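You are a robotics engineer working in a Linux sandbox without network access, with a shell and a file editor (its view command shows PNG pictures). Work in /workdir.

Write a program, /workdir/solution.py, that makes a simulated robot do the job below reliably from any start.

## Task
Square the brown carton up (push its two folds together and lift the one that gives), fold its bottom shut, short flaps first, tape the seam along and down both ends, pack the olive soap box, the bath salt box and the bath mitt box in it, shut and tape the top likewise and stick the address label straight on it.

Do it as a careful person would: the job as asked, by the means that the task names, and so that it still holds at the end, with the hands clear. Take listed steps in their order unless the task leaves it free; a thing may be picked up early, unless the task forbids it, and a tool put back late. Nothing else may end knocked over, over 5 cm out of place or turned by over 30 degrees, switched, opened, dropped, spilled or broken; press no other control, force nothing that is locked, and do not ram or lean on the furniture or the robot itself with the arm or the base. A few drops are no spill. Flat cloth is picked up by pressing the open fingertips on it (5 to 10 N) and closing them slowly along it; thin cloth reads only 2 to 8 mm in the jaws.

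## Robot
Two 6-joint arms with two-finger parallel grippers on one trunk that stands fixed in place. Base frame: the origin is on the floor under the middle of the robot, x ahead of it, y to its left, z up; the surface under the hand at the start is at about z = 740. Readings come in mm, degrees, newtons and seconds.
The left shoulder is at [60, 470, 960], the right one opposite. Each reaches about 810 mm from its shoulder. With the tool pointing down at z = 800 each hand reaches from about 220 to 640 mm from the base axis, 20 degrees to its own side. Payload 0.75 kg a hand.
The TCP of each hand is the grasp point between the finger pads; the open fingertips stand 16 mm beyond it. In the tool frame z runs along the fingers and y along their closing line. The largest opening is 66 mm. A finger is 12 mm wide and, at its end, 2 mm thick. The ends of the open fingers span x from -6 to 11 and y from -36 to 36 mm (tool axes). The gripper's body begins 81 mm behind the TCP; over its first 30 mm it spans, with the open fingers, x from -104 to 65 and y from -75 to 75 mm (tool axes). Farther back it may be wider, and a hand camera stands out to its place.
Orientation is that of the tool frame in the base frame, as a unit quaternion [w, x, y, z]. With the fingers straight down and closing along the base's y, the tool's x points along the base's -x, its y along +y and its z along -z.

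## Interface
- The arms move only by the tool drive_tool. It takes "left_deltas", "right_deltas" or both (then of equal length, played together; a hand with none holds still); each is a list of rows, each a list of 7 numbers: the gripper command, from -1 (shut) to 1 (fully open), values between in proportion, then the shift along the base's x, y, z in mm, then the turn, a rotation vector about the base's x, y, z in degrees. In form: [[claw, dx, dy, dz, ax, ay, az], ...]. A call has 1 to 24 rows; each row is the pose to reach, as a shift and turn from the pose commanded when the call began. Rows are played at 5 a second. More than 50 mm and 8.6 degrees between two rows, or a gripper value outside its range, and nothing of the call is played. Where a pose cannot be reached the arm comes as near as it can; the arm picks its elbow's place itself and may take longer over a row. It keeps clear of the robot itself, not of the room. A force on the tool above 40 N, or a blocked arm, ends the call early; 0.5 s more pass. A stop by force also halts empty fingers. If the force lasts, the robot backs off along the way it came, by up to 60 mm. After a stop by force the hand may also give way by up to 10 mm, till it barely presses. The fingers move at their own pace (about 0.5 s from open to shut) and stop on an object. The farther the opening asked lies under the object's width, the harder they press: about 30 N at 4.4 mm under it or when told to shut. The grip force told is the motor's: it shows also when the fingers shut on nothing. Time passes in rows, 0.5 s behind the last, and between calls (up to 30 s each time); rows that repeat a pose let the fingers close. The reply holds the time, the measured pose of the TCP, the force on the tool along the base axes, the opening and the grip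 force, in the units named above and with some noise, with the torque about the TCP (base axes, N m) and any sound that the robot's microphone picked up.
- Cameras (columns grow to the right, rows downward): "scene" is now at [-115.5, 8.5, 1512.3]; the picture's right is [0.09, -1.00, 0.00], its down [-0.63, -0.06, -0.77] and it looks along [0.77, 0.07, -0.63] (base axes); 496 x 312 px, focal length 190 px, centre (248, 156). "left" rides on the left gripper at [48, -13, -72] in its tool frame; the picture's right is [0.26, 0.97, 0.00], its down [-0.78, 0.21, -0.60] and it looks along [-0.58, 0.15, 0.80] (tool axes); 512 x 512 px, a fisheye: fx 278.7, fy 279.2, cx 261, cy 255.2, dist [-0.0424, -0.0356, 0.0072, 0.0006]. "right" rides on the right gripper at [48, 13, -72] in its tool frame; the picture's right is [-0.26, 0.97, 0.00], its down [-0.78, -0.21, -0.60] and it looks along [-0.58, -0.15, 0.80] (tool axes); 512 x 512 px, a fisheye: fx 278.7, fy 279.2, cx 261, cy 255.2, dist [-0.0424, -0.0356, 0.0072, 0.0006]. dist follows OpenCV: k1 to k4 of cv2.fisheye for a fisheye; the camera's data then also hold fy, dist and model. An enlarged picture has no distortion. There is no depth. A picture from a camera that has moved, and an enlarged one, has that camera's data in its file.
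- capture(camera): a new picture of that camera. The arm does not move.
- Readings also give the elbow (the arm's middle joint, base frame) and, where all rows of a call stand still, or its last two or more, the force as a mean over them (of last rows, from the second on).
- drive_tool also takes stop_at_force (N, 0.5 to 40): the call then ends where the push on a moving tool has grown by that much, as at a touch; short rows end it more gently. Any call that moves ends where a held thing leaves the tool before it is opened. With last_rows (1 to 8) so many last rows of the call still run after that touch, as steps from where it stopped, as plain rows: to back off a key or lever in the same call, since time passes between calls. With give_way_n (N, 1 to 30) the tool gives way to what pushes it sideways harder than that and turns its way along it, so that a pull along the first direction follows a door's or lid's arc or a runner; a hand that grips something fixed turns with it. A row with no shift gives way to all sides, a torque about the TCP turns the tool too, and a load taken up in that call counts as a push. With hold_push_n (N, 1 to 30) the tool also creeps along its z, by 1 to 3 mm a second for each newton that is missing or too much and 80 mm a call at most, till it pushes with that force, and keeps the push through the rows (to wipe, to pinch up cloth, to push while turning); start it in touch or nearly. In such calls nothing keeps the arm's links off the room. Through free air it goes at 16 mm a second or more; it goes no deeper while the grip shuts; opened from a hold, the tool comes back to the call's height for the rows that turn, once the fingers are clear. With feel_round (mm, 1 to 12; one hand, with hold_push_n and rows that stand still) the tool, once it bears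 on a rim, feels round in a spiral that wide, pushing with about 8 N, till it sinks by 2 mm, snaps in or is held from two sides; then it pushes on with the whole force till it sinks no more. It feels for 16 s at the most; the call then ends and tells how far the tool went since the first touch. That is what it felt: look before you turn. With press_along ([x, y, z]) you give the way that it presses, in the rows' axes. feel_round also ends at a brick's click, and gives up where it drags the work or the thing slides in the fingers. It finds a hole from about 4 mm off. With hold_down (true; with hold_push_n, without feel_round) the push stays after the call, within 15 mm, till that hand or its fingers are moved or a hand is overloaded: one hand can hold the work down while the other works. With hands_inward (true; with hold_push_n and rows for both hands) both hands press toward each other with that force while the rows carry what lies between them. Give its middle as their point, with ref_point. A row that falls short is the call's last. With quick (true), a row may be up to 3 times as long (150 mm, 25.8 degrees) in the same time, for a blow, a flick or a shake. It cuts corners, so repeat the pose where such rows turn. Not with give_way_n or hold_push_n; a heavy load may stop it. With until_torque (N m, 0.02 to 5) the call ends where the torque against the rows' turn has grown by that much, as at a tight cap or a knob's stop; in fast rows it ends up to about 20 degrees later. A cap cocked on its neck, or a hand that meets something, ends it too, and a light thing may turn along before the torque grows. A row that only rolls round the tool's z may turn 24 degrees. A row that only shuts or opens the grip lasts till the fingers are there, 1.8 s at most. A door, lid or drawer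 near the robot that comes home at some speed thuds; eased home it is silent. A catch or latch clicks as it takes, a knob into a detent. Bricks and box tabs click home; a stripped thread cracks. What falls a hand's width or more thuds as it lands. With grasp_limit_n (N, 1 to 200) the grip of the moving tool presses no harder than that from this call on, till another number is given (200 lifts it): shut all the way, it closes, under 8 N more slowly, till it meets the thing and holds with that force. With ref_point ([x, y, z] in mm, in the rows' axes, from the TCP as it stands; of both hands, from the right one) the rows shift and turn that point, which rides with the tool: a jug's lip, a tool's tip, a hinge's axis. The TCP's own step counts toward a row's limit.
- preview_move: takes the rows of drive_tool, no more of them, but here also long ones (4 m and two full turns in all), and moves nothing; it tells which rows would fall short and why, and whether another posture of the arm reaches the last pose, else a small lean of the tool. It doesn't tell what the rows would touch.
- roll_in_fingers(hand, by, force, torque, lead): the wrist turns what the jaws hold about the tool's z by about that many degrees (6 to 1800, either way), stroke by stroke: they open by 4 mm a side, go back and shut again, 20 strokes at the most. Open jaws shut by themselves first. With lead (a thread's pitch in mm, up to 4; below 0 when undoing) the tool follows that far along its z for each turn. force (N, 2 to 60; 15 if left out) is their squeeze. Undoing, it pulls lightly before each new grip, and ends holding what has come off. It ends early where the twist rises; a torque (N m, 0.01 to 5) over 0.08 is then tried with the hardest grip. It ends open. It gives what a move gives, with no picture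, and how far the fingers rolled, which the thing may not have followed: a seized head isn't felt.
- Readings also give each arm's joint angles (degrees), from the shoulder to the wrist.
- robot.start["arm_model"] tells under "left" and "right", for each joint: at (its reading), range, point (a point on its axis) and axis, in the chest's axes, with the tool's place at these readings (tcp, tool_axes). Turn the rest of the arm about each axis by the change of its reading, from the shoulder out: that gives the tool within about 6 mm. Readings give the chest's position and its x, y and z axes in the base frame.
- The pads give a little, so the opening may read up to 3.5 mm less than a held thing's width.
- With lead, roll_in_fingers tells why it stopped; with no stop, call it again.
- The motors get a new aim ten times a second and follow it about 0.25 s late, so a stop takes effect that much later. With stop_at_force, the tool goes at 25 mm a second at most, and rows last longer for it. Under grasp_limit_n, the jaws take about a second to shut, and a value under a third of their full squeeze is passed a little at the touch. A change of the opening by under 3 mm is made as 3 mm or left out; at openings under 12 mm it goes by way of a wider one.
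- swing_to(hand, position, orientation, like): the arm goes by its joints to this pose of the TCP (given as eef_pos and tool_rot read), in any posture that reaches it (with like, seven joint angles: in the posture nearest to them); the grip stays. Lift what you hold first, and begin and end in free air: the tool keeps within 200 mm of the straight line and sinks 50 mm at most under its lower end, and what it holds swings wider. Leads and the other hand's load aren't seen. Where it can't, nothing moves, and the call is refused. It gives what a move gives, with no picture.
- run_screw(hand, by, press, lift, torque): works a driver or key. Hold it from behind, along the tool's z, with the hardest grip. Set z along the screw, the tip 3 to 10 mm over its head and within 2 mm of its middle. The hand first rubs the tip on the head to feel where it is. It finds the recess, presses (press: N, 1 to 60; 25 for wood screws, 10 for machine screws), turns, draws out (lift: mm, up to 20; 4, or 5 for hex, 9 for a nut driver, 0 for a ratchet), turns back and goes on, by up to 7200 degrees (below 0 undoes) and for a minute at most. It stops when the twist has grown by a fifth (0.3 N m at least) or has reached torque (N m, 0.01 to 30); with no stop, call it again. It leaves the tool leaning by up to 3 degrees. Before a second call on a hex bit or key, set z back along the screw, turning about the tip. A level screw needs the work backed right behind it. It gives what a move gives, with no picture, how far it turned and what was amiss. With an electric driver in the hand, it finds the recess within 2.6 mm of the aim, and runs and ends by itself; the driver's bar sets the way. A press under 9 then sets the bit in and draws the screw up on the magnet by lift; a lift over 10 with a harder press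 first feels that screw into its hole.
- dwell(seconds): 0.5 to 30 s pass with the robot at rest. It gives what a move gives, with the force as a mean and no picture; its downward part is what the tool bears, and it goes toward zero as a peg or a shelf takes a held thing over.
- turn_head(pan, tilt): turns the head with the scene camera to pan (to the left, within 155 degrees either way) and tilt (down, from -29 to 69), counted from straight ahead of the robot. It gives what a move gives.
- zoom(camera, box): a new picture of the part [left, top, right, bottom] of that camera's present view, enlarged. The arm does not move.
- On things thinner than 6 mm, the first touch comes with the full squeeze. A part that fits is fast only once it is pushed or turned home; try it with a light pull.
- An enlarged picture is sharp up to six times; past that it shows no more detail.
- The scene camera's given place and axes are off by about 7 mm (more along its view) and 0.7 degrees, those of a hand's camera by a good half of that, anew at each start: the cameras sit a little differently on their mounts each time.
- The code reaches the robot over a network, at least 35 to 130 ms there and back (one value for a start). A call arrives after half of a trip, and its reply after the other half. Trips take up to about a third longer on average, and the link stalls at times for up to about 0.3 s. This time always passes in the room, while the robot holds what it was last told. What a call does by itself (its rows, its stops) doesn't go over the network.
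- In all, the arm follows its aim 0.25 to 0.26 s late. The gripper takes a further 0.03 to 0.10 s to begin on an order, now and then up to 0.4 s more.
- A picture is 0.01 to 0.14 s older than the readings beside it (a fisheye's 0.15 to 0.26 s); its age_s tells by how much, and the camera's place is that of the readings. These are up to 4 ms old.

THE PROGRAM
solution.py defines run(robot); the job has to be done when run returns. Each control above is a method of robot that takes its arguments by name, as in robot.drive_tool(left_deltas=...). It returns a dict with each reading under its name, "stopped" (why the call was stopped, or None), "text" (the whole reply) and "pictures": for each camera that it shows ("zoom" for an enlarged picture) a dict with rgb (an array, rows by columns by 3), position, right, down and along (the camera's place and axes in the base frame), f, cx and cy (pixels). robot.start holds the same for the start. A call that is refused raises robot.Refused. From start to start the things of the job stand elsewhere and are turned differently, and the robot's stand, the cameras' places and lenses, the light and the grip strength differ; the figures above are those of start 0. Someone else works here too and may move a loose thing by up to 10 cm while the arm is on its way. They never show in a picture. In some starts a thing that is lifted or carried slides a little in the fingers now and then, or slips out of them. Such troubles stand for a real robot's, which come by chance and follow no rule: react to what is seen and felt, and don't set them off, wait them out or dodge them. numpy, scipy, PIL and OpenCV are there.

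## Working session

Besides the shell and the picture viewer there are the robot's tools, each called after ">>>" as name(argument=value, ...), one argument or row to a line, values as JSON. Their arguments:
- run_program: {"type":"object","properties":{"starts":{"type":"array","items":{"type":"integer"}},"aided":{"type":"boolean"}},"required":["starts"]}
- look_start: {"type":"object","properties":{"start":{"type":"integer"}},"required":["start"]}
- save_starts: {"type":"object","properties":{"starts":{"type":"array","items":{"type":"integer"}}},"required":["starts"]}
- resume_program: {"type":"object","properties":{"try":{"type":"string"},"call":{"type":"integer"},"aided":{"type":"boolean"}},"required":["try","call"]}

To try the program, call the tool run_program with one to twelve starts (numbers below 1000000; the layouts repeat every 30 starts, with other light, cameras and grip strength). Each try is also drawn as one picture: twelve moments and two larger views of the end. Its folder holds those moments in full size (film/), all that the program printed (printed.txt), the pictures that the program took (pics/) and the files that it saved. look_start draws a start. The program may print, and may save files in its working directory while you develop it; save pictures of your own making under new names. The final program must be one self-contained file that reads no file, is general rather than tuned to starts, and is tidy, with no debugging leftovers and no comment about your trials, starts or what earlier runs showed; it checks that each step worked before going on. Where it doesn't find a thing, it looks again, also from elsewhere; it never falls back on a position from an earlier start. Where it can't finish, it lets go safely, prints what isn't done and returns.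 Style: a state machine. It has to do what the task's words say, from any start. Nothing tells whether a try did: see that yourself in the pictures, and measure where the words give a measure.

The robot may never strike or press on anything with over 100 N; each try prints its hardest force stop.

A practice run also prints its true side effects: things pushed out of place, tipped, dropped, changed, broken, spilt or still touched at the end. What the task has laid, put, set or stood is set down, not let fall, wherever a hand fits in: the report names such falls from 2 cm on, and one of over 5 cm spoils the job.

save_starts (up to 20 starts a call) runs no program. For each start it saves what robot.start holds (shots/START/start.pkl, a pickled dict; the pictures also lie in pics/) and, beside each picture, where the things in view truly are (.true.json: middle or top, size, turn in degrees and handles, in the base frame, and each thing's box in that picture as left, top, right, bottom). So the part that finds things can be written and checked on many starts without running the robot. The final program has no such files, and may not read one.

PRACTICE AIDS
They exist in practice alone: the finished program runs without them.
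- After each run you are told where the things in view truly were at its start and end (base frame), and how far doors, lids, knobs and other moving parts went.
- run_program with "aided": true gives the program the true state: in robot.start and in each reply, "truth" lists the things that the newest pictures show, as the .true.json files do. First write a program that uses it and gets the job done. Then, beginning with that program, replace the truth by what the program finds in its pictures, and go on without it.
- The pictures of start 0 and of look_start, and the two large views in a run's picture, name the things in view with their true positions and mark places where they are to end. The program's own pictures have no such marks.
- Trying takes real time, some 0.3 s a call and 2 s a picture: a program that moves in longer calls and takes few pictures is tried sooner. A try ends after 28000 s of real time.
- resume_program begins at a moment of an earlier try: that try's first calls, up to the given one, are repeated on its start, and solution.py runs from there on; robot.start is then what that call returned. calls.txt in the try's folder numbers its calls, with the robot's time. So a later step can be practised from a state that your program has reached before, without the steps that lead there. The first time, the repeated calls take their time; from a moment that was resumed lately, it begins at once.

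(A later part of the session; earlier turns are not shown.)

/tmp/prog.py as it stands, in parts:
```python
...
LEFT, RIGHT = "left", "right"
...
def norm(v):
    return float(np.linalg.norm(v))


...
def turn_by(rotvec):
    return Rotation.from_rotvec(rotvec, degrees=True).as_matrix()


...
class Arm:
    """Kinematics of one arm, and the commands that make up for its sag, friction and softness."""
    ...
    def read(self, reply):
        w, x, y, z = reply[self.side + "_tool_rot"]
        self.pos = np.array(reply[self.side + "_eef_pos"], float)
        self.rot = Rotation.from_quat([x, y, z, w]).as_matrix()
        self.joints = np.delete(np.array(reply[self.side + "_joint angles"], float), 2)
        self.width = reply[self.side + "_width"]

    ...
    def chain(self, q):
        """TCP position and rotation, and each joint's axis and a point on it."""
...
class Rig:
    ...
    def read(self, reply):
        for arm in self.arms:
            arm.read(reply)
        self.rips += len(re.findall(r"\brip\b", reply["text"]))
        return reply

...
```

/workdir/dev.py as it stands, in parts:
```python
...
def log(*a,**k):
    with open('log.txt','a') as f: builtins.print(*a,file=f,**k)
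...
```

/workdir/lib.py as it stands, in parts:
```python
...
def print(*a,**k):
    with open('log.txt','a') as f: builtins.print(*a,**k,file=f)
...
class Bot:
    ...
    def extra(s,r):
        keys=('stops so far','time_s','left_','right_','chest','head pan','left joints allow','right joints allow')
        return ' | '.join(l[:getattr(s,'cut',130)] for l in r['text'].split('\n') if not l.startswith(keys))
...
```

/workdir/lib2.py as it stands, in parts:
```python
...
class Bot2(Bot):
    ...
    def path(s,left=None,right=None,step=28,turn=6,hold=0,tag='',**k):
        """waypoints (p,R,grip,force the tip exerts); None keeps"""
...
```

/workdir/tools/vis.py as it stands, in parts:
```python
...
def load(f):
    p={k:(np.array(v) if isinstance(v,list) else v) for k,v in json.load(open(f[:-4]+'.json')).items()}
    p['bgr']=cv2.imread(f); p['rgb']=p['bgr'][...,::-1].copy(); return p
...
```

>>> run_program(
  starts=[3,5,8,11,16,22,24],
  aided=true,
)

```text
start 3: the program ran to its end; ended at 89 s after 107 calls; force stops 0; side effects: none; picture: runs/071_start3/film.png
truly, at the start (base frame, mm): olive soap box middle [395.0, 375.0, 776.0], turned -132.0 degrees; brown carton inside top [439.0, 23.0, 813.0], turned -89.0 degrees; bath salt box middle [426.0, 293.0, 781.0], turned -132.0 degrees; bath mitt box middle [507.0, 267.0, 779.0], turned -132.0 degrees; address label middle [475.0, -552.0, 815.0], turned -69.0 degrees; brown carton back bottom flap middle [400.0, -118.0, 751.0], turned to 0.0 degrees (shut 90.0, open 0.0); brown carton back wall middle [484.0, -116.0, 751.0], turned to 178.0 degrees (shut 90.0, open 0.0); brown carton front bottom flap middle [397.0, 22.0, 742.0], turned to 0.0 degrees (shut 90.0, open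 0.0); brown carton left bottom flap middle [400.0, 52.0, 748.0], turned to 0.0 degrees (shut 90.0, open 0.0); brown carton left wall middle [480.0, 54.0, 748.0], turned to 2.0 degrees (shut 90.0, open 0.0); brown carton back top flap middle [568.0, -114.0, 751.0], turned to 0.0 degrees (shut 90.0, open 0.0); red tape gun middle [432.0, -338.0, 769.0], turned -8.0 degrees; gift board middle [439.0, 308.0, 744.0], turned -132.0 degrees; brown carton front top flap middle [565.0, 26.0, 742.0], turned to 0.0 degrees (shut 90.0, open 0.0); brown carton left top flap middle [560.0, 56.0, 748.0], turned to 0.0 degrees (shut 90.0, open 0.0)
truly, at the end (base frame, mm): olive soap box middle [395.0, 375.0, 776.0], turned -132.0 degrees; brown carton inside top [439.0, 23.0, 813.0], turned -89.0 degrees; bath salt box middle [426.0, 293.0, 781.0], turned -132.0 degrees; bath mitt box middle [507.0, 267.0, 779.0], turned -132.0 degrees; address label middle [475.0, -552.0, 815.0], turned -69.0 degrees; label feeder middle [511.0, -538.0, 777.0], turned -69.0 degrees
truly, parts that move: brown carton back bottom flap turns from 90 (shut) to 0 (open) degrees: 0 at the start, 0 to 0 on the way, 0 at the end; brown carton back wall turns from 90 (shut) to 0 (open) degrees: 178 at the start, 178 to 178 on the way, 178 at the end; brown carton front bottom flap turns from 90 (shut) to 0 (open) degrees: 0 at the start, 0 to 0 on the way, 0 at the end; brown carton left bottom flap turns from 90 (shut) to 0 (open) degrees: 0 at the start, 0 to 0 on the way, 0 at the end; brown carton left wall turns from 90 (shut) to 0 (open) degrees: 2 at the start, 2 to 2 on the way, 2 at the end; brown carton back top flap turns from 90 (shut) to 0 (open) degrees: 0 at the start, 0 to 0 on the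 way, 0 at the end; brown carton front top flap turns from 90 (shut) to 0 (open) degrees: 0 at the start, 0 to 0 on the way, 0 at the end; brown carton left top flap turns from 90 (shut) to 0 (open) degrees: 0 at the start, 0 to 0 on the way, 0 at the end

start 5: the program ran to its end; ended at 94 s after 107 calls; force stops 0; side effects: none; picture: runs/071_start5/film.png
truly, at the start (base frame, mm): brown carton middle [410.0, 78.0, 742.0], turned -97.0 degrees; olive soap box middle [419.0, 434.0, 776.0], turned 142.0 degrees; brown carton inside top [368.0, 83.0, 813.0], turned -97.0 degrees; bath salt box middle [339.0, 397.0, 781.0], turned 142.0 degrees; bath mitt box middle [319.0, 314.0, 779.0], turned 142.0 degrees; address label middle [405.0, -412.0, 815.0], turned -83.0 degrees; brown carton back bottom flap middle [310.0, -51.0, 751.0], turned to 0.0 degrees (shut 90.0, open 0.0); brown carton back wall middle [394.0, -61.0, 751.0], turned to 178.0 degrees (shut 90.0, open 0.0); brown carton front bottom flap middle [327.0, 88.0, 742.0], turned to 0.0 degrees (shut 90.0, open 0.0); brown carton back top flap middle [477.0, -71.0, 751.0], turned to 0.0 degrees (shut 90.0, open 0.0); brown carton left bottom flap middle [334.0, 117.0, 748.0], turned to 0.0 degrees (shut 90.0, open 0.0); brown carton left wall middle [413.0, 108.0, 748.0], turned to 2.0 degrees (shut 90.0, open 0.0); brown carton front top flap middle [493.0, 68.0, 742.0], turned to 0.0 degrees (shut 90.0, open 0.0); brown carton left top flap middle [493.0, 98.0, 748.0], turned to 0.0 degrees (shut 90.0, open 0.0); red tape gun middle [424.0, -241.0, 769.0], turned 3.0 degrees; carton leaflet middle [638.0, 124.0, 873.0], turned -90.0 degrees
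truly, at the end (base frame, mm): olive soap box middle [419.0, 434.0, 776.0], turned 142.0 degrees; brown carton inside top [368.0, 83.0, 813.0], turned -97.0 degrees; bath salt box middle [339.0, 397.0, 781.0], turned 142.0 degrees; bath mitt box middle [319.0, 314.0, 779.0], turned 142.0 degrees; address label middle [405.0, -412.0, 815.0], turned -83.0 degrees
truly, parts that move: brown carton back bottom flap turns from 90 (shut) to 0 (open) degrees: 0 at the start, 0 to 0 on the way, 0 at the end; brown carton back wall turns from 90 (shut) to 0 (open) degrees: 178 at the start, 178 to 178 on the way, 178 at the end; brown carton front bottom flap turns from 90 (shut) to 0 (open) degrees: 0 at the start, 0 to 0 on the way, 0 at the end; brown carton back top flap turns from 90 (shut) to 0 (open) degrees: 0 at the start, 0 to 0 on the way, 0 at the end; brown carton left bottom flap turns from 90 (shut) to 0 (open) degrees: 0 at the start, 0 to 0 on the way, 0 at the end; brown carton left wall turns from 90 (shut) to 0 (open) degrees: 2 at the start, 2 to 2 on the way, 2 at the end; brown carton front top flap turns from 90 (shut) to 0 (open) degrees: 0 at the start, 0 to 0 on the way, 0 at the end; brown carton left top flap turns from 90 (shut) to 0 (open) degrees: 0 at the start, 0 to 0 on the way, 0 at the end

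start 8: the program ran to its end; ended at 89 s after 107 calls; force stops 0; side effects: none; picture: runs/071_start8/film.png
truly, at the start (base frame, mm): olive soap box middle [567.0, 255.0, 776.0], turned 110.0 degrees; brown carton inside top [475.0, -2.0, 813.0], turned -108.0 degrees; bath salt box middle [480.0, 266.0, 781.0], turned 110.0 degrees; bath mitt box middle [419.0, 206.0, 779.0], turned 110.0 degrees; address label middle [525.0, -557.0, 815.0], turned -70.0 degrees; brown carton back bottom flap middle [392.0, -122.0, 751.0], turned to 0.0 degrees (shut 90.0, open 0.0); brown carton back wall middle [472.0, -148.0, 751.0], turned to 178.0 degrees (shut 90.0, open 0.0); brown carton front bottom flap middle [435.0, 11.0, 742.0], turned to 0.0 degrees (shut 90.0, open 0.0); brown carton left bottom flap middle [448.0, 38.0, 748.0], turned to 0.0 degrees (shut 90.0, open 0.0); brown carton back top flap middle [551.0, -174.0, 751.0], turned to 0.0 degrees (shut 90.0, open 0.0); gift board middle [487.0, 247.0, 744.0], turned 110.0 degrees; brown carton left wall middle [524.0, 14.0, 748.0], turned to 2.0 degrees (shut 90.0, open 0.0); red tape gun middle [489.0, -354.0, 769.0], turned -11.0 degrees; brown carton front top flap middle [594.0, -41.0, 742.0], turned to 0.0 degrees (shut 90.0, open 0.0); brown carton left top flap middle [600.0, -11.0, 748.0], turned to 0.0 degrees (shut 90.0, open 0.0)
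truly, at the end (base frame, mm): olive soap box middle [567.0, 255.0, 776.0], turned 110.0 degrees; brown carton inside top [475.0, -2.0, 813.0], turned -108.0 degrees; bath salt box middle [480.0, 266.0, 781.0], turned 110.0 degrees; bath mitt box middle [419.0, 206.0, 779.0], turned 110.0 degrees; address label middle [525.0, -557.0, 815.0], turned -70.0 degrees
truly, parts that move: brown carton back bottom flap turns from 90 (shut) to 0 (open) degrees: 0 at the start, 0 to 0 on the way, 0 at the end; brown carton back wall turns from 90 (shut) to 0 (open) degrees: 178 at the start, 178 to 178 on the way, 178 at the end; brown carton front bottom flap turns from 90 (shut) to 0 (open) degrees: 0 at the start, 0 to 0 on the way, 0 at the end; brown carton left bottom flap turns from 90 (shut) to 0 (open) degrees: 0 at the start, 0 to 0 on the way, 0 at the end; brown carton back top flap turns from 90 (shut) to 0 (open) degrees: 0 at the start, 0 to 0 on the way, 0 at the end; brown carton left wall turns from 90 (shut) to 0 (open) degrees: 2 at the start, 2 to 2 on the way, 2 at the end; brown carton front top flap turns from 90 (shut) to 0 (open) degrees: 0 at the start, 0 to 0 on the way, 0 at the end; brown carton left top flap turns from 90 (shut) to 0 (open) degrees: 0 at the start, 0 to 0 on the way, 0 at the end

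start 11: the program ran to its end; ended at 96 s after 107 calls; force stops 0; side effects: none; picture: runs/071_start11/film.png
truly, at the start (base frame, mm): olive soap box middle [508.0, 366.0, 776.0], turned 179.0 degrees; brown carton inside top [420.0, 48.0, 813.0], turned -91.0 degrees; bath salt box middle [466.0, 289.0, 781.0], turned 179.0 degrees; bath mitt box middle [499.0, 210.0, 779.0], turned 179.0 degrees; address label middle [454.0, -458.0, 815.0], turned -83.0 degrees; brown carton back bottom flap middle [375.0, -91.0, 751.0], turned to 0.0 degrees (shut 90.0, open 0.0); brown carton left bottom flap middle [383.0, 79.0, 748.0], turned to 0.0 degrees (shut 90.0, open 0.0); brown carton back wall middle [459.0, -93.0, 751.0], turned to 178.0 degrees (shut 90.0, open 0.0); brown carton left wall middle [463.0, 77.0, 748.0], turned to 2.0 degrees (shut 90.0, open 0.0); brown carton front bottom flap middle [378.0, 49.0, 742.0], turned to 0.0 degrees (shut 90.0, open 0.0); gift board middle [486.0, 288.0, 744.0], turned 179.0 degrees; brown carton back top flap middle [542.0, -95.0, 751.0], turned to 0.0 degrees (shut 90.0, open 0.0); red tape gun middle [432.0, -284.0, 769.0], turned 5.0 degrees; brown carton left top flap middle [543.0, 75.0, 748.0], turned to 0.0 degrees (shut 90.0, open 0.0); brown carton front top flap middle [546.0, 45.0, 742.0], turned to 0.0 degrees (shut 90.0, open 0.0); carton leaflet middle [702.0, 66.0, 873.0], turned -92.0 degrees
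truly, at the end (base frame, mm): olive soap box middle [508.0, 366.0, 776.0], turned 179.0 degrees; brown carton inside top [420.0, 48.0, 813.0], turned -91.0 degrees; bath salt box middle [466.0, 289.0, 781.0], turned 179.0 degrees; bath mitt box middle [499.0, 210.0, 779.0], turned 179.0 degrees; address label middle [454.0, -458.0, 815.0], turned -83.0 degrees
truly, parts that move: brown carton back bottom flap turns from 90 (shut) to 0 (open) degrees: 0 at the start, 0 to 0 on the way, 0 at the end; brown carton left bottom flap turns from 90 (shut) to 0 (open) degrees: 0 at the start, 0 to 0 on the way, 0 at the end; brown carton back wall turns from 90 (shut) to 0 (open) degrees: 178 at the start, 178 to 178 on the way, 178 at the end; brown carton left wall turns from 90 (shut) to 0 (open) degrees: 2 at the start, 2 to 2 on the way, 2 at the end; brown carton front bottom flap turns from 90 (shut) to 0 (open) degrees: 0 at the start, 0 to 0 on the way, 0 at the end; brown carton back top flap turns from 90 (shut) to 0 (open) degrees: 0 at the start, 0 to 0 on the way, 0 at the end; brown carton left top flap turns from 90 (shut) to 0 (open) degrees: 0 at the start, 0 to 0 on the way, 0 at the end; brown carton front top flap turns from 90 (shut) to 0 (open) degrees: 0 at the start, 0 to 0 on the way, 0 at the end

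start 16: the program ran to its end; ended at 95 s after 107 calls; force stops 0; side effects: none; picture: runs/071_start16/film.png
truly, at the start (base frame, mm): brown carton middle [400.0, 15.0, 742.0], turned -64.0 degrees; olive soap box middle [431.0, 401.0, 776.0], turned -169.0 degrees; brown carton inside top [362.0, -4.0, 813.0], turned -64.0 degrees; bath salt box middle [407.0, 317.0, 781.0], turned -169.0 degrees; bath mitt box middle [457.0, 247.0, 779.0], turned -169.0 degrees; address label middle [439.0, -510.0, 815.0], turned -118.0 degrees; brown carton back bottom flap middle [387.0, -148.0, 751.0], turned to 0.0 degrees (shut 90.0, open 0.0); brown carton front bottom flap middle [325.0, -23.0, 742.0], turned to 0.0 degrees (shut 90.0, open 0.0); brown carton left top flap middle [459.0, 77.0, 748.0], turned to 0.0 degrees (shut 90.0, open 0.0); brown carton left bottom flap middle [315.0, 6.0, 748.0], turned to 0.0 degrees (shut 90.0, open 0.0); brown carton left wall middle [387.0, 42.0, 748.0], turned to 2.0 degrees (shut 90.0, open 0.0); brown carton back wall middle [462.0, -111.0, 751.0], turned to 178.0 degrees (shut 90.0, open 0.0); gift board middle [427.0, 320.0, 744.0], turned -169.0 degrees; brown carton front top flap middle [475.0, 52.0, 742.0], turned to 0.0 degrees (shut 90.0, open 0.0); brown carton back top flap middle [537.0, -74.0, 751.0], turned to 0.0 degrees (shut 90.0, open 0.0); red tape gun middle [441.0, -326.0, 769.0], turned -11.0 degrees
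truly, at the end (base frame, mm): brown carton middle [400.0, 15.0, 742.0], turned -64.0 degrees; olive soap box middle [431.0, 401.0, 776.0], turned -169.0 degrees; brown carton inside top [362.0, -4.0, 813.0], turned -64.0 degrees; bath salt box middle [407.0, 317.0, 781.0], turned -169.0 degrees; bath mitt box middle [457.0, 247.0, 779.0], turned -169.0 degrees; address label middle [439.0, -510.0, 815.0], turned -118.0 degrees; label feeder middle [473.0, -528.0, 777.0], turned -118.0 degrees
truly, parts that move: brown carton back bottom flap turns from 90 (shut) to 0 (open) degrees: 0 at the start, 0 to 0 on the way, 0 at the end; brown carton front bottom flap turns from 90 (shut) to 0 (open) degrees: 0 at the start, 0 to 0 on the way, 0 at the end; brown carton left top flap turns from 90 (shut) to 0 (open) degrees: 0 at the start, 0 to 0 on the way, 0 at the end; brown carton left bottom flap turns from 90 (shut) to 0 (open) degrees: 0 at the start, 0 to 0 on the way, 0 at the end; brown carton left wall turns from 90 (shut) to 0 (open) degrees: 2 at the start, 2 to 2 on the way, 2 at the end; brown carton back wall turns from 90 (shut) to 0 (open) degrees: 178 at the start, 178 to 178 on the way, 178 at the end; brown carton front top flap turns from 90 (shut) to 0 (open) degrees: 0 at the start, 0 to 0 on the way, 0 at the end; brown carton back top flap turns from 90 (shut) to 0 (open) degrees: 0 at the start, 0 to 0 on the way, 0 at the end

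start 22: the program ran to its end; ended at 97 s after 107 calls; force stops 0; side effects: none; picture: runs/071_start22/film.png
truly, at the start (base frame, mm): brown carton middle [403.0, 146.0, 742.0], turned -94.0 degrees; olive soap box middle [463.0, 521.0, 776.0], turned -180.0 degrees; brown carton inside top [361.0, 149.0, 813.0], turned -94.0 degrees; bath salt box middle [423.0, 443.0, 781.0], turned -180.0 degrees; bath mitt box middle [458.0, 365.0, 779.0], turned -180.0 degrees; address label middle [365.0, -369.0, 815.0], turned -95.0 degrees; brown carton back bottom flap middle [310.0, 13.0, 751.0], turned to 0.0 degrees (shut 90.0, open 0.0); brown carton back wall middle [393.0, 7.0, 751.0], turned to 178.0 degrees (shut 90.0, open 0.0); brown carton front bottom flap middle [320.0, 152.0, 742.0], turned to 0.0 degrees (shut 90.0, open 0.0); brown carton left bottom flap middle [326.0, 182.0, 748.0], turned to 0.0 degrees (shut 90.0, open 0.0); brown carton back top flap middle [477.0, 1.0, 751.0], turned to 0.0 degrees (shut 90.0, open 0.0); brown carton left wall middle [405.0, 176.0, 748.0], turned to 2.0 degrees (shut 90.0, open 0.0); gift board middle [443.0, 443.0, 744.0], turned -180.0 degrees; brown carton front top flap middle [487.0, 140.0, 742.0], turned to 0.0 degrees (shut 90.0, open 0.0); brown carton left top flap middle [485.0, 170.0, 748.0], turned to 0.0 degrees (shut 90.0, open 0.0); red tape gun middle [445.0, -190.0, 769.0], turned 8.0 degrees
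truly, at the end (base frame, mm): olive soap box middle [463.0, 521.0, 776.0], turned -180.0 degrees; brown carton inside top [361.0, 149.0, 813.0], turned -94.0 degrees; bath salt box middle [423.0, 443.0, 781.0], turned -180.0 degrees; bath mitt box middle [458.0, 365.0, 779.0], turned -180.0 degrees; address label middle [365.0, -369.0, 815.0], turned -95.0 degrees
truly, parts that move: brown carton back bottom flap turns from 90 (shut) to 0 (open) degrees: 0 at the start, 0 to 0 on the way, 0 at the end; brown carton back wall turns from 90 (shut) to 0 (open) degrees: 178 at the start, 178 to 178 on the way, 178 at the end; brown carton front bottom flap turns from 90 (shut) to 0 (open) degrees: 0 at the start, 0 to 0 on the way, 0 at the end; brown carton left bottom flap turns from 90 (shut) to 0 (open) degrees: 0 at the start, 0 to 0 on the way, 0 at the end; brown carton back top flap turns from 90 (shut) to 0 (open) degrees: 0 at the start, 0 to 0 on the way, 0 at the end; brown carton left wall turns from 90 (shut) to 0 (open) degrees: 2 at the start, 2 to 2 on the way, 2 at the end; brown carton front top flap turns from 90 (shut) to 0 (open) degrees: 0 at the start, 0 to 0 on the way, 0 at the end; brown carton left top flap turns from 90 (shut) to 0 (open) degrees: 0 at the start, 0 to 0 on the way, 0 at the end

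start 24: the program ran to its end; ended at 99 s after 107 calls; force stops 0; side effects: none; picture: runs/071_start24/film.png
truly, at the start (base frame, mm): olive soap box middle [650.0, 460.0, 776.0], turned 102.0 degrees; brown carton inside top [473.0, 196.0, 813.0], turned -135.0 degrees; bath salt box middle [565.0, 483.0, 781.0], turned 102.0 degrees; bath mitt box middle [496.0, 433.0, 779.0], turned 102.0 degrees; address label middle [517.0, -326.0, 815.0], turned -109.0 degrees; brown carton back wall middle [405.0, 67.0, 751.0], turned to 178.0 degrees (shut 90.0, open 0.0); brown carton back top flap middle [464.0, 8.0, 751.0], turned to 0.0 degrees (shut 90.0, open 0.0); brown carton right bottom flap middle [327.0, 102.0, 744.0], turned to -0.0 degrees (shut 90.0, open 0.0); brown carton back bottom flap middle [345.0, 126.0, 751.0], turned to 0.0 degrees (shut 90.0, open 0.0); red tape gun middle [494.0, -141.0, 769.0], turned 7.0 degrees; brown carton left bottom flap middle [467.0, 244.0, 748.0], turned to 0.0 degrees (shut 90.0, open 0.0); brown carton front bottom flap middle [444.0, 225.0, 742.0], turned to 0.0 degrees (shut 90.0, open 0.0); brown carton front top flap middle [563.0, 107.0, 742.0], turned to 0.0 degrees (shut 90.0, open 0.0); gift board middle [569.0, 463.0, 744.0], turned 102.0 degrees; brown carton left wall middle [524.0, 188.0, 748.0], turned to 2.0 degrees (shut 90.0, open 0.0); brown carton left top flap middle [581.0, 131.0, 748.0], turned to 0.0 degrees (shut 90.0, open 0.0)
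truly, at the end (base frame, mm): olive soap box middle [650.0, 460.0, 776.0], turned 102.0 degrees; brown carton inside top [473.0, 196.0, 813.0], turned -135.0 degrees; bath salt box middle [565.0, 483.0, 781.0], turned 102.0 degrees; bath mitt box middle [496.0, 433.0, 779.0], turned 102.0 degrees; address label middle [517.0, -326.0, 815.0], turned -109.0 degrees
truly, parts that move: brown carton back wall turns from 90 (shut) to 0 (open) degrees: 178 at the start, 178 to 178 on the way, 178 at the end; brown carton back top flap turns from 90 (shut) to 0 (open) degrees: 0 at the start, 0 to 0 on the way, 0 at the end; brown carton right bottom flap turns from 90 (shut) to 0 (open) degrees: -0 at the start, -0 to -0 on the way, -0 at the end; brown carton back bottom flap turns from 90 (shut) to 0 (open) degrees: 0 at the start, 0 to 0 on the way, 0 at the end; brown carton left bottom flap turns from 90 (shut) to 0 (open) degrees: 0 at the start, 0 to 0 on the way, 0 at the end; brown carton front bottom flap turns from 90 (shut) to 0 (open) degrees: 0 at the start, 0 to 0 on the way, 0 at the end; brown carton front top flap turns from 90 (shut) to 0 (open) degrees: 0 at the start, 0 to 0 on the way, 0 at the end; brown carton left wall turns from 90 (shut) to 0 (open) degrees: 2 at the start, 2 to 2 on the way, 2 at the end
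```

```bash
cd /workdir
cat > tools/dat.py <<'E'
import sys,pickle,glob,numpy as np,cv2
sys.path.insert(0,'/workdir')
def data(run): return pickle.load(open(glob.glob(f'/workdir/runs/{run}/data.pkl')[0],'rb'))
def proj(p,X):
    d=np.asarray(X,float)-p['position']; x,y,z=d@p['right'],d@p['down'],d@p['along']
    if p.get('model')=='fisheye':
        r=np.hypot(x,y); t=np.arctan2(r,z); k=p['dist']; td=t*(1+k[0]*t**2+k[1]*t**4+k[2]*t**6+k[3]*t**8)
        return np.stack([p['cx']+p['f']*td*x/r,p['cy']+p['fy']*td*y/r],-1)
    return np.stack([p['cx']+p['f']*x/z,p['cy']+p['f']*y/z],-1)
def sheet(ims,cols,out='/workdir/v/a.png',scale=1):
    ims=[cv2.resize(i,None,fx=scale,fy=scale,interpolation=cv2.INTER_AREA if scale<1 else cv2.INTER_CUBIC) for i in ims]
    h,w=max(i.shape[0] for i in ims),max(i.shape[1] for i in ims); S=np.zeros((-(-len(ims)//cols)*h,cols*w,3),np.uint8)
    for k,i in enumerate(ims): S[k//cols*h:k//cols*h+i.shape[0],k%cols*w:k%cols*w+i.shape[1]]=i if i.ndim==3 else i[...,None]
    cv2.imwrite(out,S[...,::-1])
E
cat > /tmp/t5.py <<'E'
import sys; sys.path.insert(0,'/workdir/tools')
from dat import *
D=data('071_start22'); ims=[]; print([(d['tag'],d['pic']['rgb'].shape,round(d['pic']['f'])) for d in D[:7]])
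for d in [d for d in D if d['tag']=='tip'][::2]:
    a,p=d['arm'],d['pic']; im=p['rgb'].copy()
    for s in (-1,1):
        uv=proj(p,a['pos']+np.array([(-6,33*s,16),(6,33*s,16)])@a['rot'].T); cv2.line(im,*[tuple(int(round(v)) for v in x) for x in uv],(255,255,0),1)
    c=proj(p,a['pos']).astype(int); ims.append(im[max(c[1]-150,0):c[1]+130,max(c[0]-170,0):c[0]+170])
sheet(ims,4)
E
python3 /tmp/t5.py
```

```text
[('wide', (312, 496, 3), 305), ('flat', (312, 496, 3), 781), ('boxes', (312, 496, 3), 1119), ('gun', (312, 496, 3), 997), ('label', (312, 496, 3), 1214), ('tip', (312, 496, 3), 1002), ('hand', (512, 512, 3), 279)]
```

View /workdir/v/a.png

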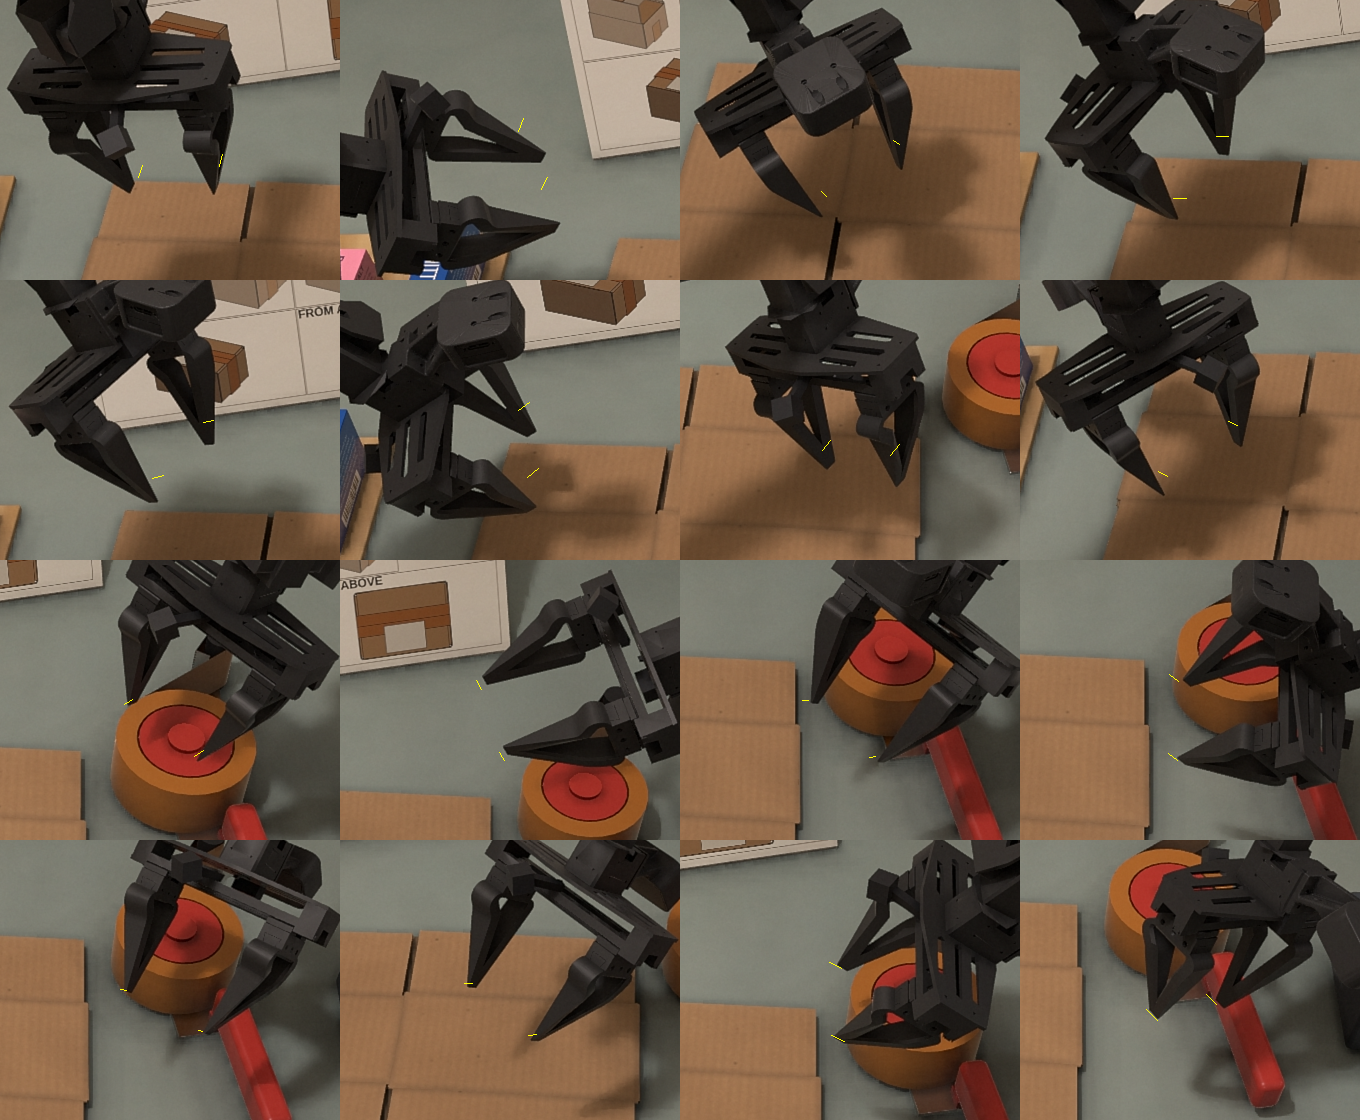

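```bash
cd /workdir; cat > /tmp/tips.py <<'E'
import sys; sys.path.insert(0,'/workdir/tools')
from dat import *
from dev import *
from dat import proj
def table_colour(p):
    X=np.array([(x,y,740) for x in range(330,600,10) for y in range(-600,600,10)]); uv=proj(p,X).round().astype(int); ok=(uv[:,0]>=0)&(uv[:,0]<496)&(uv[:,1]>=0)&(uv[:,1]<312)
    c=np.log(p['rgb'][uv[ok,1],uv[ok,0]]+1.0); ch=c[:,[0,2]]-c[:,[1]]
    m=np.median(c[np.abs(ch-(-0.06,-0.06)).max(1)<0.15],0); return np.exp(m)
def finger(side,w,L=30):
    return np.array([(x,side*(w/2+y),16-d) for d,xs,ys in ((0,(-4,4),(0,2)),(L,(-4-L*.2,4+L*.3),(0,2+L*.33))) for x in xs for y in ys])
def find(p,a,col,R=45):
    V=np.clip((p['rgb']/col).max(2),0.4,0.8).astype(np.float32); D=(0.6-V)/0.2
    D=cv2.copyMakeBorder(D,150,150,150,150,cv2.BORDER_CONSTANT,value=0); S=[]; U=[]
    for s in (-1,1):
        F=a['pos']+finger(s,a['w'])@a['rot'].T; uv=proj(p,F); tip=uv[:4].mean(0); c=np.round(tip).astype(int); h=36
        def poly(uv):
            m=np.zeros((8*(2*h+1),)*2,np.uint8); cv2.fillConvexPoly(m,cv2.convexHull(np.round((uv-c+h+.5)*8-.5).astype(np.int32)),255); return cv2.resize(m,None,fx=1/8,fy=1/8,interpolation=cv2.INTER_AREA)/np.float32(255)
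        m=poly(uv); long=poly(proj(p,a['pos']+finger(s,a['w'],70)@a['rot'].T)); b=cv2.GaussianBlur(long,(0,0),2.0)
        yy,xx=np.mgrid[-h:h+1,-h:h+1]; reach=np.linalg.norm(uv[4:].mean(0)-tip); W=np.exp(-(xx**2+yy**2)/(2*(0.6*reach)**2))
        T=((long-b)*W).astype(np.float32); T/=np.abs(T).sum()
        S.append(cv2.matchTemplate(D[150+c[1]-h-R:150+c[1]+h+R+1,150+c[0]-h-R:150+c[0]+h+R+1],T,cv2.TM_CCORR)); U.append(tip)
    k=np.ones((15,15),np.uint8); J=cv2.dilate(S[0],k)+S[1]; y,x=np.unravel_index(J.argmax(),J.shape); out=[]
    for s,tip in zip(S,U):
        w=np.full_like(s,-9); w[max(y-7,0):y+8,max(x-7,0):x+8]=s[max(y-7,0):y+8,max(x-7,0):x+8]; j,i=np.unravel_index(w[1:-1,1:-1].argmax(),(2*R-1,)*2); j+=1;i+=1
        par=lambda l,m,r:np.clip((l-r)/(2*(l-2*m+r)-1e-9),-1,1)
        out.append((tip+(i-R+par(*s[j,i-1:i+2]),j-R+par(*s[j-1:j+2,i])),s[j,i]))
    return out
if __name__=='__main__':
  ALL={}; ims=[]
  for n in (3,5,8,11,16,22,24):
    D=data(f'071_start{n}'); col=table_colour(D[0]['pic']); o=[]
    for d in [d for d in D if d['tag']=='tip']:
        f=find(d['pic'],d['arm'],col); o.append((d['arm'],{k:v for k,v in d['pic'].items() if k!='rgb'},f))
        if n in(22,16) and len(o)%2:
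            im=cv2.resize(d['pic']['rgb'],None,fx=2,fy=2)
            for uv,s in f: cv2.circle(im,tuple((uv*2+.5).round().astype(int)),3,(255,255,0),1); 
            c=((f[0][0]+f[1][0])).astype(int); ims.append(im[max(c[1]-100,0):c[1]+90,max(c[0]-100,0):c[0]+100])
    ALL[n]=o; print(n,col,np.percentile([s for _,_,f in o for _,s in f],[0,10,50,100]).round(2).tolist())
  pickle.dump(ALL,open('/tmp/tips.pkl','wb')); sheet(ims,8)
E
python3 /tmp/tips.py
```

```text
3 [125. 136. 119.] [0.09, 0.36, 0.57, 0.95]
5 [118. 126. 112.] [0.19, 0.34, 0.51, 0.87]
8 [133. 135. 121.] [0.06, 0.3, 0.55, 0.96]
11 [125. 136. 127.] [0.18, 0.28, 0.54, 0.9]
16 [143. 148. 135.] [0.12, 0.31, 0.56, 0.95]
22 [132. 133. 121.] [0.18, 0.28, 0.47, 0.86]
24 [133. 143. 129.] [0.04, 0.24, 0.51, 0.96]
```

View /workdir/v/a.png

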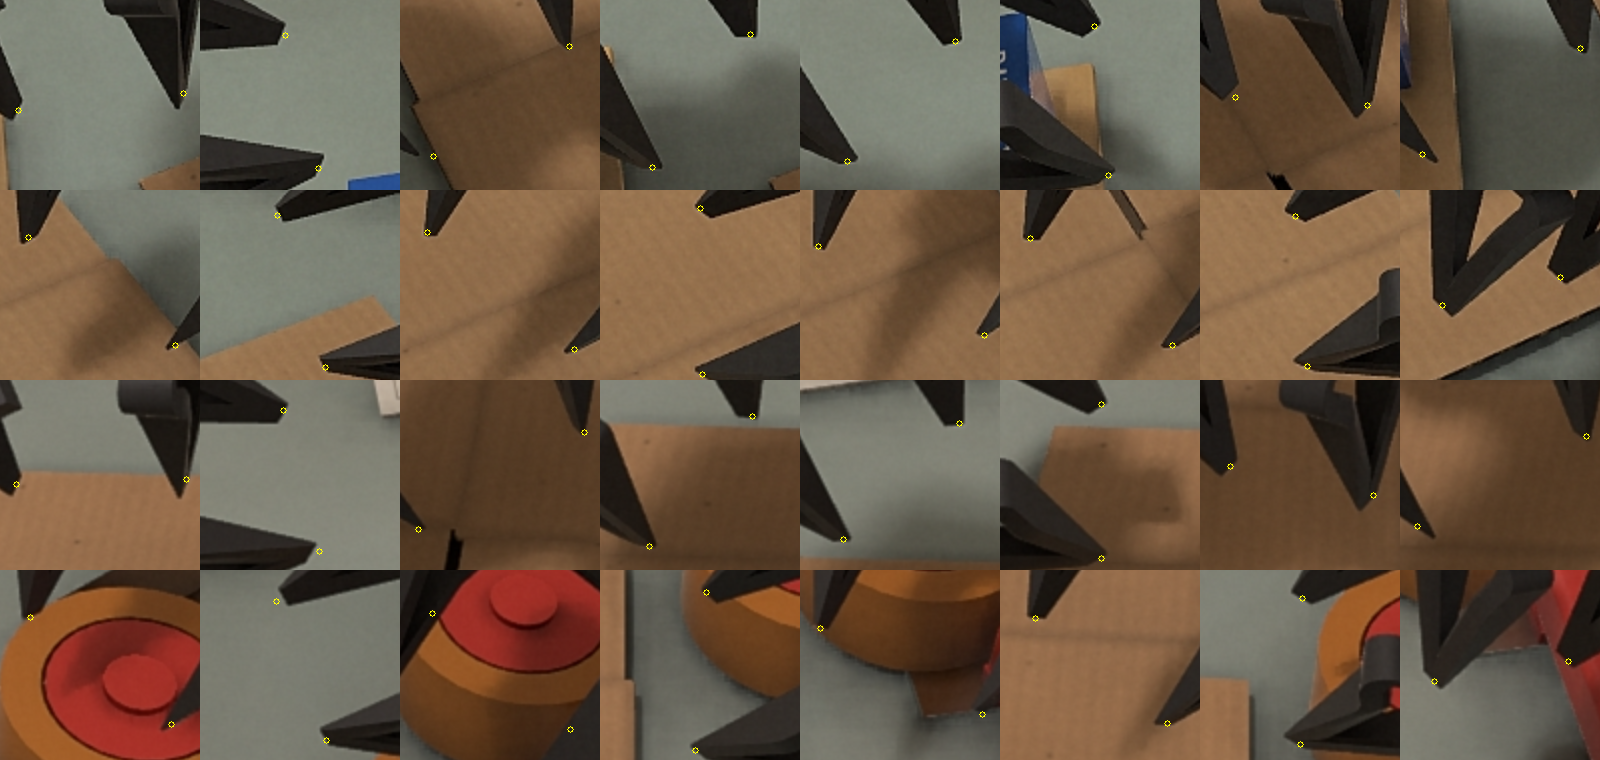

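```bash
cd /workdir; cat > /tmp/cal.py <<'E'
import sys; sys.path.insert(0,'/workdir/tools')
from dev import *
from dat import proj,pickle
ARM={s:Arm(s) for s in (LEFT,RIGHT)}
def cam(p,x):
    Q=turn_by(x[:3]); return dict(p,position=p['position']+x[3:6],**{k:Q@p[k] for k in('right','down','along')})
def pose(a,dq,extra=np.zeros(6)):
    A=ARM[a['side']]; p0,r0=A.chain(a['q'])[:2]; p1,r1=A.chain(a['q']+dq)[:2]
    R=r1@r0.T@a['rot']; return a['pos']+p1-p0+R@extra[:3],R@turn_by(extra[3:])
def fit(obs,mode):
    def res(x,full=False):
        r=[]
        for a,p,f in obs:
            k=6+12*(a['side']==RIGHT); pos,R=pose(a,x[k:k+6],x[k+6:k+12])
            uv=proj(cam(p,x),pos+np.array([(0,s*(a['w']/2+1),16) for s in(-1,1)])@R.T); r.append((uv-[u for u,_ in f])*800/p['f'])
        r=np.array(r)
        if full: return r
        sj=np.r_[[1.5]*6] if 'j' in mode else np.r_[[1e-3]*6]; st=np.r_[3,3,3,2,2,2] if 't' in mode else np.r_[[1e-3]*6]
        return np.r_[r.ravel()/1.5,x/np.r_[.5,.5,.5,4,4,4,sj,st,sj,st]]
    f=least_squares(res,np.zeros(30),loss='soft_l1'); return f.x,res(f.x,True)
if __name__=='__main__':
  ALL=pickle.load(open('/tmp/tips.pkl','rb'))
  for n,obs in ALL.items():
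    for mode in ('','t','j'):
        x,r=fit(obs,mode); e=np.linalg.norm(r,axis=2).ravel(); print(n,mode or '-',np.percentile(e,[50,75,90]),end=' | ')
    print(); print('   cam',x[:6],'L',x[6:12],'R',x[18:24])
E
python3 /tmp/cal.py
```

```text
3 - [2.2 3.5 5.4] | 3 t [1.7 3.2 4.8] | 3 j [1.3 2.5 3.2] | 
   cam [-0.4 -0.1 -0.3 -8.6  0.4  8.5] L [ 0.3 -0.2  0.6  0.6 -0.1 -0.1] R [-0.3 -0.3  0.5  1.1  0.7  0.3]
5 - [ 5.   7.4 11.4] | 5 t [ 3.3  5.9 10.8] | 5 j [1.7 2.3 4.7] | 
   cam [-0.3  0.1  0.2 -0.3  1.9  2.2] L [-0.5 -0.1  0.5  1.6 -0.2 -1.7] R [ 1.3  0.7  0.  -2.3 -1.2 -0.9]
8 - [2.9 4.3 6.9] | 8 t [2.4 3.6 4.5] | 8 j [1.4 2.2 3.2] | 
   cam [-0.6  0.2  0.7 -4.4  0.2  5.7] L [-0.7  0.1 -0.2  0.8  0.5  0.6] R [ 0.1 -0.5  0.5  1.1 -2.  -3. ]
11 - [ 8.9 12.1 18. ] | 11 t [ 4.4  8.4 15.6] | 11 j [1.6 2.9 5.9] | 
   cam [-0.1 -0.2 -0.4  3.4  4.5  6. ] L [-1.6  0.1  0.8  5.1 -0.7  0.6] R [ 1.1  0.5  0.3 -2.9  0.5 -0.9]
16 - [ 3.9  6.  10.2] | 16 t [3.  5.9 8.6] | 16 j [1.5 2.5 3.5] | 
   cam [-0.2 -0.1 -0.8  4.7  3.7 -2.7] L [ 0.8 -0.4  0.6 -0.5 -2.2 -3.7] R [-0.9 -0.4  0.3  1.2  0.4 -2.6]
22 - [ 6.9 10.4 22.9] | 22 t [ 4.2  7.4 19.5] | 22 j [1.8 2.8 5.8] | 
   cam [  0.2  -0.4  -0.3   4.2   2.8 -12.6] L [ 2.6  0.1  0.6 -5.3 -1.2 -0.5] R [-0.1 -0.   0.5  1.   0.1  3.6]
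24 - [ 7.1 12.2 20.7] | 24 t [ 5.6 10.1 24.5] | 24 j [ 1.9  3.9 24.5] | 
   cam [ 0.3 -0.3 -0.3 -3.6  5.2  9.9] L [ 1.7  0.6  0.4 -2.6 -1.4 -0.7] R [-1.3  0.2  0.3  2.5  1.3 -4.9]
```

```bash
cd /workdir; cat > /tmp/hull.py <<'E'
import sys; sys.path[:0]=['/tmp','/workdir/tools']
from cal import *; from dat import data,sheet; from tips import table_colour
ALL=pickle.load(open('/tmp/tips.pkl','rb'))
xs,ys,zs=np.arange(-25,30,.5),np.arange(-8,30,.5),np.arange(-6,62,4)
G=np.stack(np.meshgrid(zs,ys,xs,indexing='ij'),-1); acc=0; N=0
for n in (3,8,16,5):
    x,r=fit(ALL[n],'j'); D=data(f'071_start{n}'); col=table_colour(D[0]['pic'])
    for d in [d for d in D if d['tag']=='tip']:
        a,p=d['arm'],d['pic']; k=6+12*(a['side']==RIGHT); pos,R=pose(a,x[k:k+6]); V=((p['rgb']/col).max(2)<0.58).astype(np.float32)
        for s in (-1,1):
            P=np.stack([G[...,2],s*(a['w']/2+G[...,1]),16-G[...,0]],-1); uv=proj(cam(p,x),pos+P@R.T).astype(np.float32).reshape(-1,len(xs),2)
            acc=acc+cv2.remap(V,uv[...,0],uv[...,1],cv2.INTER_LINEAR).reshape(G.shape[:3]); N+=1
acc/=N; ims=[]
for z,A in zip(zs,acc):
    im=cv2.applyColorMap(cv2.resize((np.clip(A*2.5-1.5,0,1)*255).astype(np.uint8),None,fx=2,fy=2),cv2.COLORMAP_JET)[...,::-1].copy(); cv2.putText(im,str(z),(3,140),0,.5,(255,255,255)); im[32]=255; im[:,100]=255; ims.append(im)
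    m=A>0.86
    if m.any(): print(z,round(A.max(),2),'x',xs[m.any(0)][[0,-1]],'y',ys[m.any(1)][[0,-1]])
sheet(ims,6)
E
python3 /tmp/hull.py
```

```text
2 0.99 x [-2.5  8. ] y [-1.  3.]
6 1.0 x [-4.5  9.5] y [-2.   5.5]
10 1.0 x [-6.5 11. ] y [-2.   7.5]
14 1.0 x [-8.5 12. ] y [-2.   9.5]
18 1.0 x [-10.5  13.5] y [-2.5 12. ]
22 1.0 x [-12.5  15. ] y [-2.  13.5]
26 1.0 x [-14.5  16.5] y [-2. 16.]
30 1.0 x [-16.   17.5] y [-1.5 18. ]
34 1.0 x [-18.  19.] y [-2. 20.]
38 1.0 x [-19.5  20. ] y [-1.5 22. ]
42 1.0 x [-21.5  21.5] y [-1.5 24. ]
46 1.0 x [-23.5  23. ] y [-1.5 26. ]
50 1.0 x [-25.   24.5] y [-1.5 27. ]
54 1.0 x [-25.  26.] y [-1.5 29. ]
58 1.0 x [-25.   27.5] y [-2.  29.5]
```

View /workdir/v/a.png

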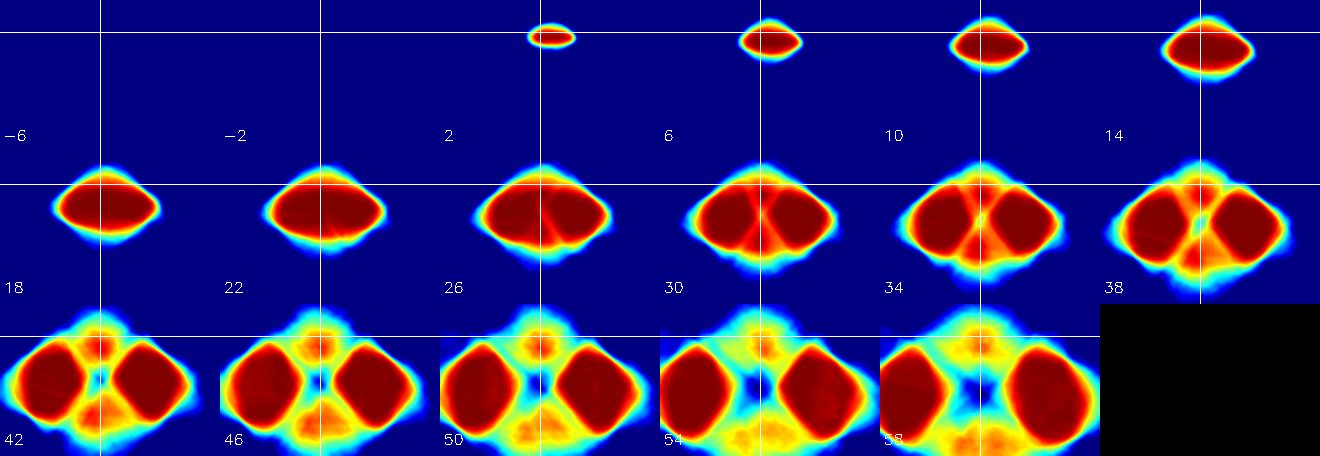

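```bash
cd /workdir; python3 - <<'E'
s=open('/tmp/tips.py').read()
s=s.replace("((0,(-4,4),(0,2)),(L,(-4-L*.2,4+L*.3),(0,2+L*.33)))","((0,(-2,8),(0,1)),(L,(-2-L*float(E('A',.33)),8+L*float(E('B',.19))),(0,1+L*float(E('C',.42)))))").replace("def table_colour","import os; E=os.environ.get\ndef table_colour")
open('/tmp/tips.py','w').write(s)
s=open('/tmp/cal.py').read()
s=s.replace("(0,s*(a['w']/2+1),16)","(3,s*(a['w']/2+.5),16)").replace("('','t','j')","('j',)").replace("[1.5]*6","1.5,.7,.7,3,1.5,3").replace("r.ravel()/1.5","r.ravel()/.7").replace("print(); print('   cam'","print('   cam'")
open('/tmp/cal.py','w').write(s)
E
python3 /tmp/tips.py >/dev/null; python3 /tmp/cal.py;  A=.28 B=.15 C=.36 python3 /tmp/tips.py >/dev/null; python3 /tmp/cal.py
```

```text
3 j [0.7 1.2 1.7] |    cam [ -0.2  -0.7  -0.4 -13.8  -1.5   8.8] L [ 0.  -0.6  0.1  0.6 -0.2 -0.8] R [-0.6 -0.6  0.2  1.   0.9  0.4]
5 j [0.9 1.4 2.5] |    cam [ 0.1 -0.1  0.2 -0.9 -2.8  5.1] L [-0.6 -0.3  0.2  1.8 -0.3 -2.5] R [ 1.1  0.4 -0.1 -2.4 -1.  -0.9]
8 j [0.7 1.1 1.7] |    cam [-0.6  0.   0.8 -6.3 -1.2  4.9] L [-0.6 -0.1 -0.3  1.   0.5  0.4] R [-0.1 -0.6  0.5  0.9 -1.7 -3.5]
11 j [1.  1.6 2.8] |    cam [ 0.4 -0.8 -0.3 -1.7 -1.7  6. ] L [-1.7 -0.5  0.7  5.5 -0.8  0.5] R [ 0.8  0.   0.3 -3.   0.7 -1.3]
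16 j [0.8 1.3 1.8] |    cam [-0.2 -0.3 -0.8  5.2  4.2 -4.4] L [ 0.7 -0.3  0.3 -0.3 -2.2 -4.5] R [-1.  -0.4  0.1  1.2  0.6 -3.3]
22 j [0.9 1.4 3.5] |    cam [  0.4  -0.7  -0.2   4.3   0.8 -13.2] L [ 2.5 -0.2  0.3 -5.5 -1.2 -1.3] R [-0.2 -0.2  0.1  1.   0.3  4. ]
24 j [1.  1.7 3.9] |    cam [ 0.4 -0.9 -0.2 -5.7  4.3  6.6] L [ 1.8 -0.2  0.2 -2.6 -1.5 -1.6] R [-1.5 -0.3  0.   2.4  1.5 -5.3]
3 j [0.7 1.2 1.9] |    cam [ -0.2  -0.6  -0.3 -12.4  -1.9   8.7] L [ 0.2 -0.5  0.1  0.7 -0.2 -0.6] R [-0.6 -0.4  0.1  1.   1.   0.3]
5 j [0.8 1.4 2.6] |    cam [-0.  -0.1  0.3 -1.  -1.9  4.7] L [-0.6 -0.3  0.3  1.9 -0.3 -2.8] R [ 1.2  0.5 -0.2 -2.4 -0.9 -0.9]
8 j [0.7 1.1 1.8] |    cam [-0.6  0.   0.8 -6.1 -1.3  4.2] L [-0.5 -0.1 -0.1  1.   0.6  0.6] R [-0.1 -0.4  0.4  0.9 -1.7 -3.9]
11 j [0.9 1.5 4.8] |    cam [ 0.3 -0.8 -0.4 -0.9 -0.1  5.8] L [-1.8 -0.3  0.5  5.6 -0.7  1. ] R [ 0.9  0.   0.1 -3.   0.7 -1. ]
16 j [0.7 1.1 1.6] |    cam [-0.2 -0.3 -0.8  4.7  4.1 -4.9] L [ 0.7 -0.4  0.3 -0.2 -2.2 -4.7] R [-1.  -0.3  0.   1.2  0.6 -3.4]
22 j [1.  1.9 3.3] |    cam [  0.4  -0.4  -0.4   8.5   0.3 -11.9] L [ 2.6  0.1 -0.1 -5.3 -1.1 -1.5] R [-0.4  0.1  0.2  1.   0.3  4.2]
24 j [1.  1.6 4.9] |    cam [ 0.4 -0.9 -0.2 -5.4  3.2  7.2] L [ 1.8 -0.   0.  -2.5 -1.4 -1.6] R [-1.4 -0.3  0.   2.3  1.5 -5.5]
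```

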